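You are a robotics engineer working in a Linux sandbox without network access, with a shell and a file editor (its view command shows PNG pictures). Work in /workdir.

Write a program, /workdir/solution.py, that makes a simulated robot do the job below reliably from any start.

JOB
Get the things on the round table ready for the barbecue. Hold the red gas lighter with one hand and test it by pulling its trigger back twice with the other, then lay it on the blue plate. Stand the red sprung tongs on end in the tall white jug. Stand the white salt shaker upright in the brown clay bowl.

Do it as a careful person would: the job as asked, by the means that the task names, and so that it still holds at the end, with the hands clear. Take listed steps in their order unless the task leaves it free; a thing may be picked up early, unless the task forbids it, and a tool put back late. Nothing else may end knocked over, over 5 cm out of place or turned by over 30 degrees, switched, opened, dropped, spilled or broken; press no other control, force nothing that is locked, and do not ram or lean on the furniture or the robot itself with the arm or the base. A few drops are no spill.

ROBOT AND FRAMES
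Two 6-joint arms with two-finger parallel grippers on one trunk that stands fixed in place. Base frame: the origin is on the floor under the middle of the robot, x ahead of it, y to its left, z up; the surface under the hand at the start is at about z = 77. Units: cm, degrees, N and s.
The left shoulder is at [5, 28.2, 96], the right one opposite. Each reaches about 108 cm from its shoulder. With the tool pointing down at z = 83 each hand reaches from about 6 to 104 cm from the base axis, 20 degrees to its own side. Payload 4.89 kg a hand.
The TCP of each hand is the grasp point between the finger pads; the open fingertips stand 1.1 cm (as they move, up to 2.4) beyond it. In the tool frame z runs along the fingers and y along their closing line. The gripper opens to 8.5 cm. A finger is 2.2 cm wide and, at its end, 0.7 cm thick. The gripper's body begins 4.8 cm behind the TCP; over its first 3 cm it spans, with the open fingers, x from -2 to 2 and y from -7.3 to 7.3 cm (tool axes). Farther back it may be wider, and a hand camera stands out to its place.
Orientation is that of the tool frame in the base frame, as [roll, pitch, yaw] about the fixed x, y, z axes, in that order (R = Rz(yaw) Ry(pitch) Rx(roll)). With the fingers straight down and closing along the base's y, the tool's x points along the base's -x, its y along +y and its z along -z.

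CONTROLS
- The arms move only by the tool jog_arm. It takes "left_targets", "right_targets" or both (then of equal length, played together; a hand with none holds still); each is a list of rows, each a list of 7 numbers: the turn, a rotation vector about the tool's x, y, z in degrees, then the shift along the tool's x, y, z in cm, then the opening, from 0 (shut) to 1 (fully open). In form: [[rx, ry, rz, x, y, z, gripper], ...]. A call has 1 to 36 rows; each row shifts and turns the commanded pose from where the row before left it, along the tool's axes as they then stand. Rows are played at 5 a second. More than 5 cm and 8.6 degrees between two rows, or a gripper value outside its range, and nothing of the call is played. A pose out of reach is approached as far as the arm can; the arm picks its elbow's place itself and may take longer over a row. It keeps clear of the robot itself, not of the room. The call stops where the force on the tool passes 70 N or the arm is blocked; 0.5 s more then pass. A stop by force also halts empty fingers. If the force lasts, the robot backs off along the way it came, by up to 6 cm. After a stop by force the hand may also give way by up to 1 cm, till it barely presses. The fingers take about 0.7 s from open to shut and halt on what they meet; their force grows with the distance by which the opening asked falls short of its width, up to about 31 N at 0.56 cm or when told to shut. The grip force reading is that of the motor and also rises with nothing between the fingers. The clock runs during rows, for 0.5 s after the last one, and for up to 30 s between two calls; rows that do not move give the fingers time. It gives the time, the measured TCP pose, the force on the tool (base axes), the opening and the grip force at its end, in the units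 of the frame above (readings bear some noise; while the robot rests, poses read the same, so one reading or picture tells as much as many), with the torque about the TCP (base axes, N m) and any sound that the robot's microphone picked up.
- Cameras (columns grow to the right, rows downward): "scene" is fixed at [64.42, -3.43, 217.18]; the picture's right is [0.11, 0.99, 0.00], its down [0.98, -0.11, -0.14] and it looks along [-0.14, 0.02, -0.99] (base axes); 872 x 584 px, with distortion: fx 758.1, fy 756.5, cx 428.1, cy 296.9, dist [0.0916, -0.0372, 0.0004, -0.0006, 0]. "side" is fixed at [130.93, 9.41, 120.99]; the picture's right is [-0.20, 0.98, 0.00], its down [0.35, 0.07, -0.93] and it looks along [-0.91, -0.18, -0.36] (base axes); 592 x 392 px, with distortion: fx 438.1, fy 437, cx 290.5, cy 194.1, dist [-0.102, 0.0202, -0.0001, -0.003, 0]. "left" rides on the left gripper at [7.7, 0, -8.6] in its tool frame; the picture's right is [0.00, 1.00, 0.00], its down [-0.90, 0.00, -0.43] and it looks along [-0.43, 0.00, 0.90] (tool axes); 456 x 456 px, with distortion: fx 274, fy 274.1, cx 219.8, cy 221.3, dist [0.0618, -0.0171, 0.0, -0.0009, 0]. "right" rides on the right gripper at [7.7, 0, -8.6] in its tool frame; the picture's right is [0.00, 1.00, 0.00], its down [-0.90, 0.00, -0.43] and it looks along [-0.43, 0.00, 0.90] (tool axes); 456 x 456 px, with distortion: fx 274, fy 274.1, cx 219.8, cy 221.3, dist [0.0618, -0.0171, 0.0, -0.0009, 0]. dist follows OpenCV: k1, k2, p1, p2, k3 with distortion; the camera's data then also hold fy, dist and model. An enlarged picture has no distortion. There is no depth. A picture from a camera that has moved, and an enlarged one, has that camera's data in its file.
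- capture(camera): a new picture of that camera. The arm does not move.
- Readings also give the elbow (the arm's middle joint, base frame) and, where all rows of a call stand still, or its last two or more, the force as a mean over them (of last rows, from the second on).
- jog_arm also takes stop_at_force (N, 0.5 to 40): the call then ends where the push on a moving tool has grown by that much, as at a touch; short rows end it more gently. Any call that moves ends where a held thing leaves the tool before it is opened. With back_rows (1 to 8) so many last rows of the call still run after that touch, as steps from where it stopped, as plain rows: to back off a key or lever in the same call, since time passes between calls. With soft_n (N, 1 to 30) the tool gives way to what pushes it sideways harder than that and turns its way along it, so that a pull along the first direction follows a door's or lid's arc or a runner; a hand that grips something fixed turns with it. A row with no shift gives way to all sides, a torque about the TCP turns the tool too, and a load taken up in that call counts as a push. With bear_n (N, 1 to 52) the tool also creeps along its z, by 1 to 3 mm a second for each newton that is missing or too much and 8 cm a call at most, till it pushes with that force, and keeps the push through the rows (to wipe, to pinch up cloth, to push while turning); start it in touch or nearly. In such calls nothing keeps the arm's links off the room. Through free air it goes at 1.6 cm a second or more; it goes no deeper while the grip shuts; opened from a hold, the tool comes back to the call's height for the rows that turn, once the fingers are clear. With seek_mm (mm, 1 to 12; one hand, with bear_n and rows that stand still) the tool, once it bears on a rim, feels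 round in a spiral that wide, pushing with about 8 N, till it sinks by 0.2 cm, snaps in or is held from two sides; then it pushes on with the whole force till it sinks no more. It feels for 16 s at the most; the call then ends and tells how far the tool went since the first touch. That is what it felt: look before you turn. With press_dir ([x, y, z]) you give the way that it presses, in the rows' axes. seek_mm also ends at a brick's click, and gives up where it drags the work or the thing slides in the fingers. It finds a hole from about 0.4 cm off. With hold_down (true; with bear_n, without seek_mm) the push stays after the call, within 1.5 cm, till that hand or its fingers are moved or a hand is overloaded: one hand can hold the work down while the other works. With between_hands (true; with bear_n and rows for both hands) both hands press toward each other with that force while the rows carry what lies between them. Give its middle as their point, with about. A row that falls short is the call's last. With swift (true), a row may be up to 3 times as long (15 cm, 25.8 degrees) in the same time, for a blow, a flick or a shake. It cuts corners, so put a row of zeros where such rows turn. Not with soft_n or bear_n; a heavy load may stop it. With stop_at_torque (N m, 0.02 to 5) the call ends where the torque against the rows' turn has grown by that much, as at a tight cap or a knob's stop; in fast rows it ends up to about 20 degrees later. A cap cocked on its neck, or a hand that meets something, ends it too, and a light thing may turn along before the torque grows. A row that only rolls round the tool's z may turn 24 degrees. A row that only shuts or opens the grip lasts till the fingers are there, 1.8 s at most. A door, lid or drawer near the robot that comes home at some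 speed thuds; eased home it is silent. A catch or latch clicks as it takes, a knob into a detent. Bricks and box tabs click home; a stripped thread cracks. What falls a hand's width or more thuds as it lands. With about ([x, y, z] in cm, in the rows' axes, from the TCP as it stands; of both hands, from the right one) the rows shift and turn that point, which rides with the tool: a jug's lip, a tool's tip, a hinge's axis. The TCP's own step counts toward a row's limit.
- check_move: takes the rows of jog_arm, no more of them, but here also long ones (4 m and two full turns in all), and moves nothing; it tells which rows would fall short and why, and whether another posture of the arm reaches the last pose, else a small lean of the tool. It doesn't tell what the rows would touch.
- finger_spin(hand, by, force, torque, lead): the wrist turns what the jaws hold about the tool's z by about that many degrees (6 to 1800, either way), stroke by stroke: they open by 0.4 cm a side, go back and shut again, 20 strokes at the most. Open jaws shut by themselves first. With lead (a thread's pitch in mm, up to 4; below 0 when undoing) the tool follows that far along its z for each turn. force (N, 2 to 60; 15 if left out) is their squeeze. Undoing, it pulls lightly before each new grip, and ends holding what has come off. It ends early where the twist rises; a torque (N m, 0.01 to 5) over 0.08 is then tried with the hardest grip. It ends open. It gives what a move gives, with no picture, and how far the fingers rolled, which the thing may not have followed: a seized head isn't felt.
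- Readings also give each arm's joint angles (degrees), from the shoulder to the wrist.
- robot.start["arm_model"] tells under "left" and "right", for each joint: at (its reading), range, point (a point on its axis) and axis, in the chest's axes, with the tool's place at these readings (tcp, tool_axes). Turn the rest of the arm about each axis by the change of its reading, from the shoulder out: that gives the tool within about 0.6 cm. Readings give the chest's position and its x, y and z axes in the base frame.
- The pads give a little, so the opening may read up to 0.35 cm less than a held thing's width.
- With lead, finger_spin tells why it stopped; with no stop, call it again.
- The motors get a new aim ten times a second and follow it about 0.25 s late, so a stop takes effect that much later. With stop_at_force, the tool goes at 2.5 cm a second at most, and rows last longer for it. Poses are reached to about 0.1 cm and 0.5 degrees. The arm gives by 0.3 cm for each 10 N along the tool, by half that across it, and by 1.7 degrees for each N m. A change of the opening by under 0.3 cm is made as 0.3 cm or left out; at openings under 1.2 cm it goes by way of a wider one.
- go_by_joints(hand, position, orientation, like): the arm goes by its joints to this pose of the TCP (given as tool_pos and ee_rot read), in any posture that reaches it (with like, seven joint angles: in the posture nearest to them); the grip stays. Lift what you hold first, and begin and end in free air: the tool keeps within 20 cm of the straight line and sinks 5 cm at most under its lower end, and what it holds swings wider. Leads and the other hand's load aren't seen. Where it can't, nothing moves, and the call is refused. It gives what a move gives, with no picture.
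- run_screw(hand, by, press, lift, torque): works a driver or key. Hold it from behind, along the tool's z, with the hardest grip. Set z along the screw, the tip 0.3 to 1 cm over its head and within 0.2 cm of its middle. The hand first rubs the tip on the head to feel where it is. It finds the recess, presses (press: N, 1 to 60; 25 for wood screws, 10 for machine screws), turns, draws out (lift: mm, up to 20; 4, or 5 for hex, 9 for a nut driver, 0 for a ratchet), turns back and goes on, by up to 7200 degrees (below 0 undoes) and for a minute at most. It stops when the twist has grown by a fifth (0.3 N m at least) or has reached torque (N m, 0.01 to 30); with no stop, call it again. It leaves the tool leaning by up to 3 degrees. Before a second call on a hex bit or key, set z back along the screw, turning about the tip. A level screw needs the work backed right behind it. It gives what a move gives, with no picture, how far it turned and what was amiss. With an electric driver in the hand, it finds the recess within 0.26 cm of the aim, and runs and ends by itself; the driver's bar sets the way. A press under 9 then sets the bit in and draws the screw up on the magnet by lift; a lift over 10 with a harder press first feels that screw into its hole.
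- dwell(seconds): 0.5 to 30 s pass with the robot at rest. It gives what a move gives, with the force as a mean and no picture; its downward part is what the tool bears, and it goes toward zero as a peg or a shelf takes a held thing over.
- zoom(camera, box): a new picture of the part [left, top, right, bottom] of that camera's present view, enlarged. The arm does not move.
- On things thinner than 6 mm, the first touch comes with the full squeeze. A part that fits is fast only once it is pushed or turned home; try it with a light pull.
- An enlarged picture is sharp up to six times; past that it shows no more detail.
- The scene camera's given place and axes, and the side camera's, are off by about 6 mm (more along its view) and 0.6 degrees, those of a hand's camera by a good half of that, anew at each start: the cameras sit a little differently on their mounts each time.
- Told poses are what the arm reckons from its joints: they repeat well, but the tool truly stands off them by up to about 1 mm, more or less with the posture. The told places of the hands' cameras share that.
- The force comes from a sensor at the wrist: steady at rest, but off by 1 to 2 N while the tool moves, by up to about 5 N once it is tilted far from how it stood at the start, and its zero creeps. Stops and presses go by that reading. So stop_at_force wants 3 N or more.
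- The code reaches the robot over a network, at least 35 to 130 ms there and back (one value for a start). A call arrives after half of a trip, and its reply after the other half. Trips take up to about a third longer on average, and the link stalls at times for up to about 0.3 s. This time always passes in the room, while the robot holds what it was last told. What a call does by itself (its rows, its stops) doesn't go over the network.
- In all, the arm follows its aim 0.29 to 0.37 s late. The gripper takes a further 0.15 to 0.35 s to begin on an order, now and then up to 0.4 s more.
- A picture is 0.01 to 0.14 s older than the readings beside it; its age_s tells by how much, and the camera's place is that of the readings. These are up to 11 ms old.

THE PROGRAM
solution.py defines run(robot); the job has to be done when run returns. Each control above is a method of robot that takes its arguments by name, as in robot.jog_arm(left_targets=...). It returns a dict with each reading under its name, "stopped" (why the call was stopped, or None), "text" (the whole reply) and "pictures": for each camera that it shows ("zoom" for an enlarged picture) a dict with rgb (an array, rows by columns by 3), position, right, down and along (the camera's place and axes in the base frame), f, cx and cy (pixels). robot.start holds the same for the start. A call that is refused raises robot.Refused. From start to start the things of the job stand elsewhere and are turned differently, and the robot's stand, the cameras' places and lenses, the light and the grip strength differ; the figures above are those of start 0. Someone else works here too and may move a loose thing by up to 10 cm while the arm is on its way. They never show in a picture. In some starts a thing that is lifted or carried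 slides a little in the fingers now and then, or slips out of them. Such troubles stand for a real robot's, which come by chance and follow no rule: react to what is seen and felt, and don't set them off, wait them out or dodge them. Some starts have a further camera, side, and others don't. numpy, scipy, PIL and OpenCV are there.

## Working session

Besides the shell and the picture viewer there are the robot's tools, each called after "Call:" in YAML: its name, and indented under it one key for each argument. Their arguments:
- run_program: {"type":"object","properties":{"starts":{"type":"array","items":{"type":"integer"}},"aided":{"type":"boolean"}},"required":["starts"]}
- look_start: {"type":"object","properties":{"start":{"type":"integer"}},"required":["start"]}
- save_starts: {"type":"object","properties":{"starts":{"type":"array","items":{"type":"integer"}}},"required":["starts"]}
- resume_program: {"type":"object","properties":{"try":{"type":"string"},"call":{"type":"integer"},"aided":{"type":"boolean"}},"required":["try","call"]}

Start 0 reads:
time_s: 0.0
left_tool_pos: [50.0, 25.37, 105.33]
left_ee_rot: [-180.0, 0.0, -180.0]
left_force: [0.0, 0.0, 0.0]
left_torque: [0.0, 0.0, 0.0]
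left_opening: 8.51
left_gripper_force: 0.1
left_joint angles: [4.2, -4.2, 0.0, 107.2, 103.1, 90.0, 4.2]
left_elbow: [2.81, 41.5, 138.41]
right_tool_pos: [69.9, -39.23, 104.04]
right_ee_rot: [-179.9, 0.0, -180.0]
right_force: [0.0, 0.0, 0.0]
right_torque: [0.0, 0.0, 0.0]
right_opening: 8.51
right_gripper_force: 0.2
right_joint angles: [-9.6, 19.4, 0.0, 82.2, 101.6, 90.1, -9.6]
right_elbow: [20.0, -43.7, 136.09]
chest position: [0.01, -0.0, 96.01]
chest axes: [[1.0, 0.0, 0.0], [0.0, 1.0, 0.0], [0.0, 0.0, 1.0]]
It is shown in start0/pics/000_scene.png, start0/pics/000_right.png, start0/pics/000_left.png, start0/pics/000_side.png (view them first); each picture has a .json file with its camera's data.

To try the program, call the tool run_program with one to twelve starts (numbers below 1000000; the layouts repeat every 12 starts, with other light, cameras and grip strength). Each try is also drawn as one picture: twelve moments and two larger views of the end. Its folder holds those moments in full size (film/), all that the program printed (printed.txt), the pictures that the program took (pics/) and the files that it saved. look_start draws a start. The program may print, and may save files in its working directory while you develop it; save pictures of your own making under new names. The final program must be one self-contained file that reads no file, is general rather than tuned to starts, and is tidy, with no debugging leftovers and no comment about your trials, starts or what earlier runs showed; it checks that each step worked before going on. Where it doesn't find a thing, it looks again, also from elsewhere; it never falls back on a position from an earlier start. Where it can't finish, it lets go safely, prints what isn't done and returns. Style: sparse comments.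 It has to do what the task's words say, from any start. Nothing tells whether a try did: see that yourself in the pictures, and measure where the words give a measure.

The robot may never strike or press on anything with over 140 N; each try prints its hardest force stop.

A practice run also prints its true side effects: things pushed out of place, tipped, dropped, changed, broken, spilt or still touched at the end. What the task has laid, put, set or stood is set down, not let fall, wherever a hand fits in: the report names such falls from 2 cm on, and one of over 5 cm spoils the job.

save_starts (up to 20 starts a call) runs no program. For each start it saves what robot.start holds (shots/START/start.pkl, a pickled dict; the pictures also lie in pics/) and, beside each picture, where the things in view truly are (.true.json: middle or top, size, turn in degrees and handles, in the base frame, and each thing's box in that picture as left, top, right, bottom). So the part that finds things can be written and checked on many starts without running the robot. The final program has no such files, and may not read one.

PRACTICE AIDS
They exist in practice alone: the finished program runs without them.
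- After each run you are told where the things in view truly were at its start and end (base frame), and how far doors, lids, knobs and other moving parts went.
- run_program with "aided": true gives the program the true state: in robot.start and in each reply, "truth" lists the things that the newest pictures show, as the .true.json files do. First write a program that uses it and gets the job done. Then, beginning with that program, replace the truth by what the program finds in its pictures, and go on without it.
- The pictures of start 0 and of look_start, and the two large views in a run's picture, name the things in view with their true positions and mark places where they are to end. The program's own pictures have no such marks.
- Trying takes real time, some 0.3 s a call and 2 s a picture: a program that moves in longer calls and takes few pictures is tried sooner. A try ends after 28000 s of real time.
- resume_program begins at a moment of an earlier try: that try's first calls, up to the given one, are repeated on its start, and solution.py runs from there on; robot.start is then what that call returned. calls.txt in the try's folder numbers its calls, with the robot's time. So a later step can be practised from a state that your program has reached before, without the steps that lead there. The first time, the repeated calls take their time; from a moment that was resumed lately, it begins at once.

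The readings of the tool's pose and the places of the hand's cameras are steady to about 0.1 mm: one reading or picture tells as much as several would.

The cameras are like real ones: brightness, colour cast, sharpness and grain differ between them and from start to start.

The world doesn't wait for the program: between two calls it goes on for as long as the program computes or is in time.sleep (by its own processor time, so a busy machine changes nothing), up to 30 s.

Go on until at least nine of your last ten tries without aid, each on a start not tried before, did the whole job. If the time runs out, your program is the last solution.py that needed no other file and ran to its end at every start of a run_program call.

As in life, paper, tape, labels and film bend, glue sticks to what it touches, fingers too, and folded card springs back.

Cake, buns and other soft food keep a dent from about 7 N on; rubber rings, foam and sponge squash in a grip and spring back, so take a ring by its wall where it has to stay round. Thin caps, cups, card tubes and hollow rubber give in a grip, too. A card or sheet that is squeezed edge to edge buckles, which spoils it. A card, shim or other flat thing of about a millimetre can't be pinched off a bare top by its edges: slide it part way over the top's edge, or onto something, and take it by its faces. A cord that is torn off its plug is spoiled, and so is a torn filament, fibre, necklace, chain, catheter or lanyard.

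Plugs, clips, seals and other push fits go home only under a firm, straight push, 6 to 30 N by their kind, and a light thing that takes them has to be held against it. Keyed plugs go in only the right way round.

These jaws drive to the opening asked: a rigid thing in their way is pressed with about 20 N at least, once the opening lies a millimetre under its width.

```bash
cd /workdir; ls -laR . | head -60; cat start0/pics/*.json; nproc; free -g; python3 -c "import cv2, scipy, numpy; print(cv2.__version__, scipy.__version__, numpy.__version__)"; pip list 2>/dev/null
```

```text
.:
total 16
drwxr-xr-x  4 agent agent 4096 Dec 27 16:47 .
drwxr-xr-x 22 root  root  4096 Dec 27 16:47 ..
drwxr-xr-x  2 agent agent 4096 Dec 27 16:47 pics
drwxr-xr-x  3 agent agent 4096 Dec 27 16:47 start0

./pics:
total 8
drwxr-xr-x 2 agent agent 4096 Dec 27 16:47 .
drwxr-xr-x 4 agent agent 4096 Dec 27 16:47 ..

./start0:
total 12
drwxr-xr-x 3 agent agent 4096 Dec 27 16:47 .
drwxr-xr-x 4 agent agent 4096 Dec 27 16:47 ..
drwxr-xr-x 2 agent agent 4096 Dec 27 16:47 pics

./start0/pics:
total 1728
drwxr-xr-x 2 agent agent   4096 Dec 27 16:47 .
drwxr-xr-x 3 agent agent   4096 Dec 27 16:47 ..
-rw-r--r-- 1 agent agent    266 Jan  1  1970 000_left.json
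-rw-r--r-- 1 agent agent 320858 Jan  1  1970 000_left.png
-rw-r--r-- 1 agent agent    272 Jan  1  1970 000_right.json
-rw-r--r-- 1 agent agent 307585 Jan  1  1970 000_right.png
-rw-r--r-- 1 agent agent    273 Jan  1  1970 000_scene.json
-rw-r--r-- 1 agent agent 742348 Jan  1  1970 000_scene.png
-rw-r--r-- 1 agent agent    273 Jan  1  1970 000_side.json
-rw-r--r-- 1 agent agent 364158 Jan  1  1970 000_side.png
{"position": [42.23, 25.29, 113.92], "right": [-0.0007, 1.0, 0.0005], "down": [0.903, 0.0005, 0.4297], "along": [0.4297, 0.0007, -0.903], "f": 274.0, "cx": 219.8, "cy": 221.3, "fy": 274.1, "dist": [0.0618, -0.0171, 0.0, -0.0009, 0], "model": "radial", "age_s": 0.02}{"position": [62.34, -39.24, 112.68], "right": [-0.0009, 1.0, -0.0011], "down": [0.9029, 0.0013, 0.4299], "along": [0.4299, -0.0005, -0.9029], "f": 274.0, "cx": 219.8, "cy": 221.3, "fy": 274.1, "dist": [0.0618, -0.0171, 0.0, -0.0009, 0], "model": "radial", "age_s": 0.046}{"position": [64.42, -3.43, 217.18], "right": [0.1132, 0.9936, 0.0], "down": [0.9839, -0.112, -0.1392], "along": [-0.1383, 0.0158, -0.9903], "f": 758.1, "cx": 428.1, "cy": 296.9, "fy": 756.5, "dist": [0.0916, -0.0372, 0.0004, -0.0006, 0], "model": "radial", "age_s": 0.023}{"position": [130.93, 9.41, 120.99], "right": [-0.1973, 0.9803, 0.0], "down": [0.3533, 0.0711, -0.9328], "along": [-0.9145, -0.184, -0.3603], "f": 438.1, "cx": 290.5, "cy": 194.1, "fy": 437.0, "dist": [-0.102, 0.0202, -0.0001, -0.003, 0], "model": "radial", "age_s": 0.048}2
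               total        used        free      shared  buff/cache   available
Mem:               3           0           3           0           0           3
Swap:              0           0           0
4.12.0 1.16.1 2.3.5
```

View /workdir/start0/pics/000_scene.png

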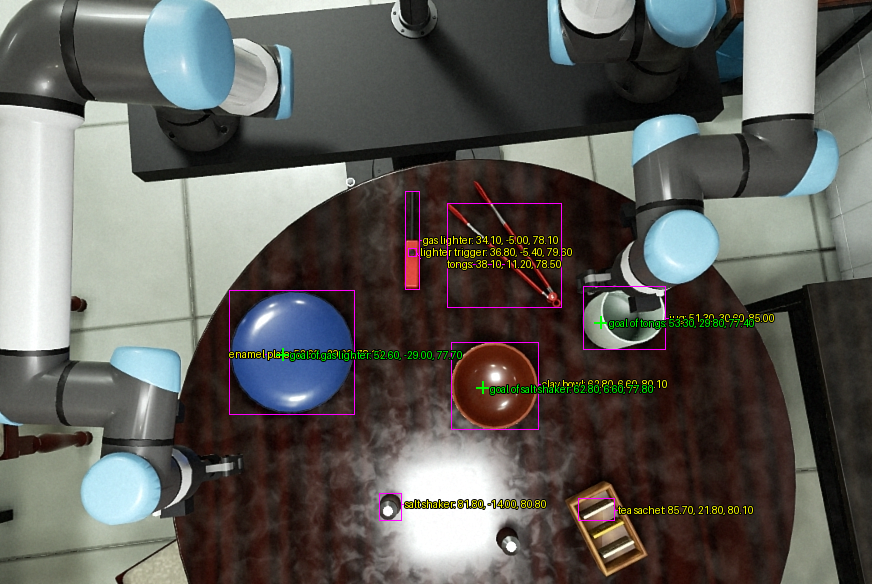

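View /workdir/start0/pics/000_right.png

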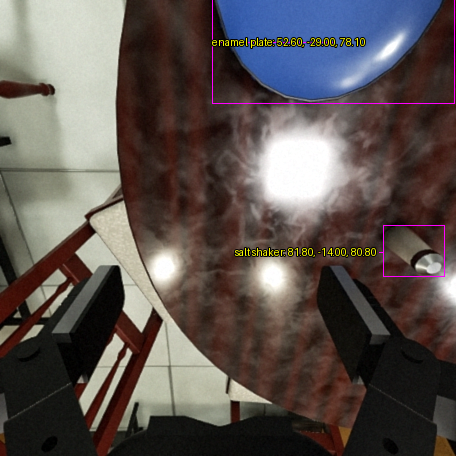

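View /workdir/start0/pics/000_left.png

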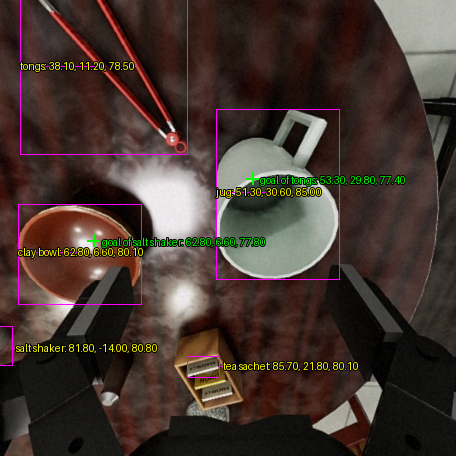

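View /workdir/start0/pics/000_side.png

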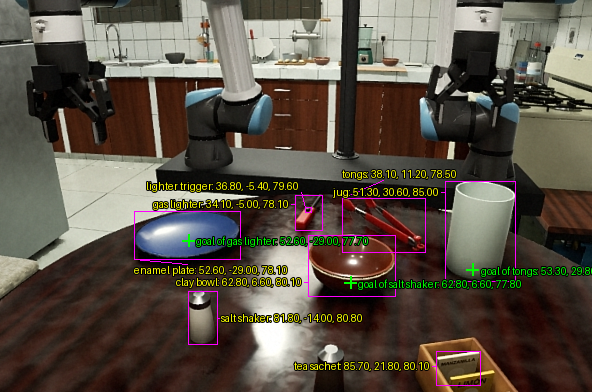

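Call:
save_starts:
  starts: [0,1,2,3,4,5,6,7,8,9,10,11,12,13,14,15,16,17,18,19]

```text
shots/0: start.pkl, pics/000_scene.true.json, pics/000_right.true.json, pics/000_left.true.json, pics/000_side.true.json
shots/1: start.pkl, pics/000_scene.true.json, pics/000_right.true.json, pics/000_left.true.json, pics/000_side.true.json
shots/2: start.pkl, pics/000_scene.true.json, pics/000_right.true.json, pics/000_left.true.json, pics/000_side.true.json
shots/3: start.pkl, pics/000_scene.true.json, pics/000_right.true.json, pics/000_left.true.json, pics/000_side.true.json
shots/4: start.pkl, pics/000_scene.true.json, pics/000_right.true.json, pics/000_left.true.json, pics/000_side.true.json
shots/5: start.pkl, pics/000_scene.true.json, pics/000_right.true.json, pics/000_left.true.json, pics/000_side.true.json
shots/6: start.pkl, pics/000_scene.true.json, pics/000_right.true.json, pics/000_left.true.json, pics/000_side.true.json
shots/7: start.pkl, pics/000_scene.true.json, pics/000_right.true.json, pics/000_left.true.json, pics/000_side.true.json
shots/8: start.pkl, pics/000_scene.true.json, pics/000_right.true.json, pics/000_left.true.json, pics/000_side.true.json
shots/9: start.pkl, pics/000_scene.true.json, pics/000_right.true.json, pics/000_left.true.json, pics/000_side.true.json
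shots/10: start.pkl, pics/000_scene.true.json, pics/000_right.true.json, pics/000_left.true.json, pics/000_side.true.json
shots/11: start.pkl, pics/000_scene.true.json, pics/000_right.true.json, pics/000_left.true.json, pics/000_side.true.json
shots/12: start.pkl, pics/000_scene.true.json, pics/000_right.true.json, pics/000_left.true.json, pics/000_side.true.json
shots/13: start.pkl, pics/000_scene.true.json, pics/000_right.true.json, pics/000_left.true.json, pics/000_side.true.json
shots/14: start.pkl, pics/000_scene.true.json, pics/000_right.true.json, pics/000_left.true.json, pics/000_side.true.json
shots/15: start.pkl, pics/000_scene.true.json, pics/000_right.true.json, pics/000_left.true.json, pics/000_side.true.json
shots/16: start.pkl, pics/000_scene.true.json, pics/000_right.true.json, pics/000_left.true.json, pics/000_side.true.json
shots/17: start.pkl, pics/000_scene.true.json, pics/000_right.true.json, pics/000_left.true.json, pics/000_side.true.json
shots/18: start.pkl, pics/000_scene.true.json, pics/000_right.true.json, pics/000_left.true.json, pics/000_side.true.json
shots/19: start.pkl, pics/000_scene.true.json, pics/000_right.true.json, pics/000_left.true.json, pics/000_side.true.json
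```

```bash
cd /workdir; ls shots/0 shots/0/pics; cat shots/0/pics/000_scene.true.json; echo; python3 -c "
import pickle,pprint
s=pickle.load(open('shots/0/start.pkl','rb'))
for k,v in s.items():
    if k=='pictures':
        for c,p in v.items(): print(c,{a:(b if a!='rgb' else b.shape) for a,b in p.items()})
    else: print(k, repr(v))
"
```

```text
shots/0:
pics
start.pkl

shots/0/pics:
000_left.json
000_left.png
000_left.true.json
000_right.json
000_right.png
000_right.true.json
000_scene.json
000_scene.png
000_scene.true.json
000_side.json
000_side.png
000_side.true.json
{"time_s": 0.0, "things": [{"name": "gas lighter", "centre": [34.1, -5.0, 78.1], "size": [18.5, 2.6, 2.2], "yaw": 173.0, "tilt": 0, "foot_top_z": [77.0, 79.2], "box": [405, 191, 419, 289]}, {"name": "lighter trigger", "centre": [36.8, -5.4, 79.6], "moves": "slides", "axis": [0.0, 0.0, -1.0], "now": -0.0, "shut_open": [0.0, 0.4], "box": [408, 248, 416, 256]}, {"name": "enamel plate", "centre": [52.6, -29.0, 78.1], "size": [22.4, 21.3, 2.3], "yaw": -167.0, "tilt": 0, "foot_top_z": [77.0, 79.3], "box": [229, 290, 354, 414]}, {"name": "tongs", "centre": [38.1, 11.2, 78.5], "size": [26.9, 4.5, 3.0], "yaw": -146.0, "tilt": 0, "foot_top_z": [77.0, 80.0], "handles": [[40.0, 14.1, 78.5]], "box": [447, 203, 561, 307]}, {"name": "jug", "top": [53.3, 29.8, 77.4], "size": [7.3, 7.3], "yaw": 159.0}, {"name": "salt shaker", "centre": [81.8, -14.0, 80.8], "size": [3.8, 3.7, 7.7], "yaw": -100.0, "tilt": 0, "foot_top_z": [77.0, 84.7], "box": [379, 493, 401, 520]}, {"name": "clay bowl", "centre": [62.8, 6.6, 80.1], "size": [15.2, 14.5, 6.1], "yaw": 69.0, "tilt": 0, "foot_top_z": [77.0, 83.1], "box": [451, 342, 538, 429]}, {"name": "jug", "centre": [51.3, 30.6, 85.0], "size": [14.7, 10.4, 16.0], "yaw": 159.0, "tilt":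 0, "foot_top_z": [77.0, 93.0], "box": [583, 286, 665, 349]}, {"name": "tea sachet", "centre": [85.7, 21.8, 80.1], "size": [5.8, 0.5, 5.0], "yaw": 110.0, "tilt": 0, "foot_top_z": [77.6, 82.6], "box": [578, 498, 614, 520]}]}
stopped None
text 'time_s: 0.0\nleft_tool_pos: [50.0, 25.37, 105.33]\nleft_ee_rot: [-180.0, 0.0, -180.0]\nleft_force: [0.0, 0.0, 0.0]\nleft_torque: [0.0, 0.0, 0.0]\nleft_opening: 8.51\nleft_gripper_force: 0.1\nleft_joint angles: [4.2, -4.2, 0.0, 107.2, 103.1, 90.0, 4.2]\nleft_elbow: [2.81, 41.5, 138.41]\nright_tool_pos: [69.9, -39.23, 104.04]\nright_ee_rot: [-179.9, 0.0, -180.0]\nright_force: [0.0, 0.0, 0.0]\nright_torque: [0.0, 0.0, 0.0]\nright_opening: 8.51\nright_gripper_force: 0.2\nright_joint angles: [-9.6, 19.4, 0.0, 82.2, 101.6, 90.1, -9.6]\nright_elbow: [20.0, -43.7, 136.09]\nchest position: [0.01, -0.0, 96.01]\nchest axes: [[1.0, 0.0, 0.0], [0.0, 1.0, 0.0], [0.0, 0.0, 1.0]]'
time_s 0.0
left_tool_pos [50.0, 25.37, 105.33]
left_ee_rot [-180.0, 0.0, -180.0]
left_force [0.0, 0.0, 0.0]
left_torque [0.0, 0.0, 0.0]
left_opening 8.51
left_gripper_force 0.1
left_joint angles [4.2, -4.2, 0.0, 107.2, 103.1, 90.0, 4.2]
left_elbow [2.81, 41.5, 138.41]
right_tool_pos [69.9, -39.23, 104.04]
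right_ee_rot [-179.9, 0.0, -180.0]
right_force [0.0, 0.0, 0.0]
right_torque [0.0, 0.0, 0.0]
right_opening 8.51
right_gripper_force 0.2
right_joint angles [-9.6, 19.4, 0.0, 82.2, 101.6, 90.1, -9.6]
right_elbow [20.0, -43.7, 136.09]
chest position [0.01, -0.0, 96.01]
chest axes [[1.0, 0.0, 0.0], [0.0, 1.0, 0.0], [0.0, 0.0, 1.0]]
scene {'position': array([ 64.42,  -3.43, 217.18]), 'right': array([0.1132, 0.9936, 0.    ]), 'down': array([ 0.9839, -0.112 , -0.1392]), 'along': array([-0.1383,  0.0158, -0.9903]), 'f': 758.1, 'cx': 428.1, 'cy': 296.9, 'fy': 756.5, 'dist': array([ 0.0916, -0.0372,  0.0004, -0.0006,  0.    ]), 'model': 'radial', 'age_s': 0.023, 'rgb': (584, 872, 3)}
right {'position': array([ 62.34, -39.24, 112.68]), 'right': array([-9.0e-04,  1.0e+00, -1.1e-03]), 'down': array([0.9029, 0.0013, 0.4299]), 'along': array([ 4.299e-01, -5.000e-04, -9.029e-01]), 'f': 274.0, 'cx': 219.8, 'cy': 221.3, 'fy': 274.1, 'dist': array([ 0.0618, -0.0171,  0.    , -0.0009,  0.    ]), 'model': 'radial', 'age_s': 0.046, 'rgb': (456, 456, 3)}
left {'position': array([ 42.23,  25.29, 113.92]), 'right': array([-7.e-04,  1.e+00,  5.e-04]), 'down': array([9.030e-01, 5.000e-04, 4.297e-01]), 'along': array([ 4.297e-01,  7.000e-04, -9.030e-01]), 'f': 274.0, 'cx': 219.8, 'cy': 221.3, 'fy': 274.1, 'dist': array([ 0.0618, -0.0171,  0.    , -0.0009,  0.    ]), 'model': 'radial', 'age_s': 0.02, 'rgb': (456, 456, 3)}
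side {'position': array([130.93,   9.41, 120.99]), 'right': array([-0.1973,  0.9803,  0.    ]), 'down': array([ 0.3533,  0.0711, -0.9328]), 'along': array([-0.9145, -0.184 , -0.3603]), 'f': 438.1, 'cx': 290.5, 'cy': 194.1, 'fy': 437.0, 'dist': array([-1.02e-01,  2.02e-02, -1.00e-04, -3.00e-03,  0.00e+00]), 'model': 'radial', 'age_s': 0.048, 'rgb': (392, 592, 3)}
arm_model {'left': {'at': [4.16, -4.19, 0.0, 107.25, 103.07, 90.0, 4.18], 'range': [[-170.0, 170.0], [-95.0, 112.0], [0.0, 0.0], [2.0, 164.0], [-66.0, 273.0], [-170.0, 170.0], [-175.0, 175.0]], 'point': [[6.0, 42.0, 0.0], [5.0, 28.24, 0.0], [5.0, 28.24, 0.0], [2.85, 41.53, 42.39], [40.94, 38.76, 33.53], [40.02, 26.09, 33.53], [49.99, 25.37, 23.53]], 'axis': [[0.0, 0.0, -1.0], [0.0725, 0.9974, 0.0], [0.0, 0.0, 0.0], [0.0725, 0.9974, 0.0], [-0.0725, -0.9974, 0.0], [0.9974, -0.0725, 0.0003], [-0.0003, 0.0, 1.0]], 'slides': [False, False, False, False, False, False, False], 'tcp': [50.0, 25.37, 9.33], 'tool_axes': [[-1.0, -0.0003, -0.0003], [-0.0003, 1.0, 0.0], [0.0003, 0.0, -1.0]]}, 'right': {'at': [-9.57, 19.41, 0.0, 82.15, 101.6, 90.08, -9.59], 'range': [[-170.0, 170.0], [-95.0, 112.0], [0.0, 0.0], [2.0, 164.0], [-66.0, 273.0], [-170.0, 170.0], [-175.0, 175.0]], 'point': [[6.0, -42.0, 0.0], [8.29, -28.39, 0.0], [8.29, -28.39, 0.0], [20.04, -43.66, 40.08], [57.91, -50.04, 32.23], [60.02, -37.52, 32.23], [69.89, -39.2, 22.24]], 'axis': [[0.0, 0.0, 1.0], [0.1662, 0.9861, 0.0], [0.0, 0.0, 0.0], [0.1662, 0.9861, 0.0], [-0.1662, -0.9861, 0.0], [-0.9861, 0.1662, -0.0007], [0.0005, -0.0015, -1.0]], 'slides': [False, False, False, False, False, False, False], 'tcp': [69.9, -39.22, 8.03], 'tool_axes': [[-1.0, -0.0003, -0.0005], [-0.0003, 1.0, -0.0015], [0.0005, -0.0015, -1.0]]}}
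```

```bash
cd /workdir; mkdir -p dev; cat > dev/mont.py <<'E'
import pickle,sys,numpy as np,cv2
def load(i): return pickle.load(open(f'/workdir/shots/{i}/start.pkl','rb'))
def montage(ims,cols,path,scale=1):
    h=max(i.shape[0] for i in ims);w=max(i.shape[1] for i in ims)
    rows=(len(ims)+cols-1)//cols
    M=np.zeros((rows*h,cols*w,3),np.uint8)
    for k,i in enumerate(ims):
        M[(k//cols)*h:(k//cols)*h+i.shape[0],(k%cols)*w:(k%cols)*w+i.shape[1]]=i
    if scale!=1: M=cv2.resize(M,None,fx=scale,fy=scale,interpolation=cv2.INTER_AREA)
    cv2.imwrite(path,M[...,::-1])
if __name__=='__main__':
    for b in range(3):
        ims=[]
        for i in range(b*4,b*4+4):
            im=load(i)['pictures']['scene']['rgb'].copy()
            cv2.putText(im,str(i),(10,30),0,1,(255,255,0),2); ims.append(im)
        montage(ims,2,f'/workdir/dev/m{b}.png')
E
python3 dev/mont.py
```

```text
(no output)
```

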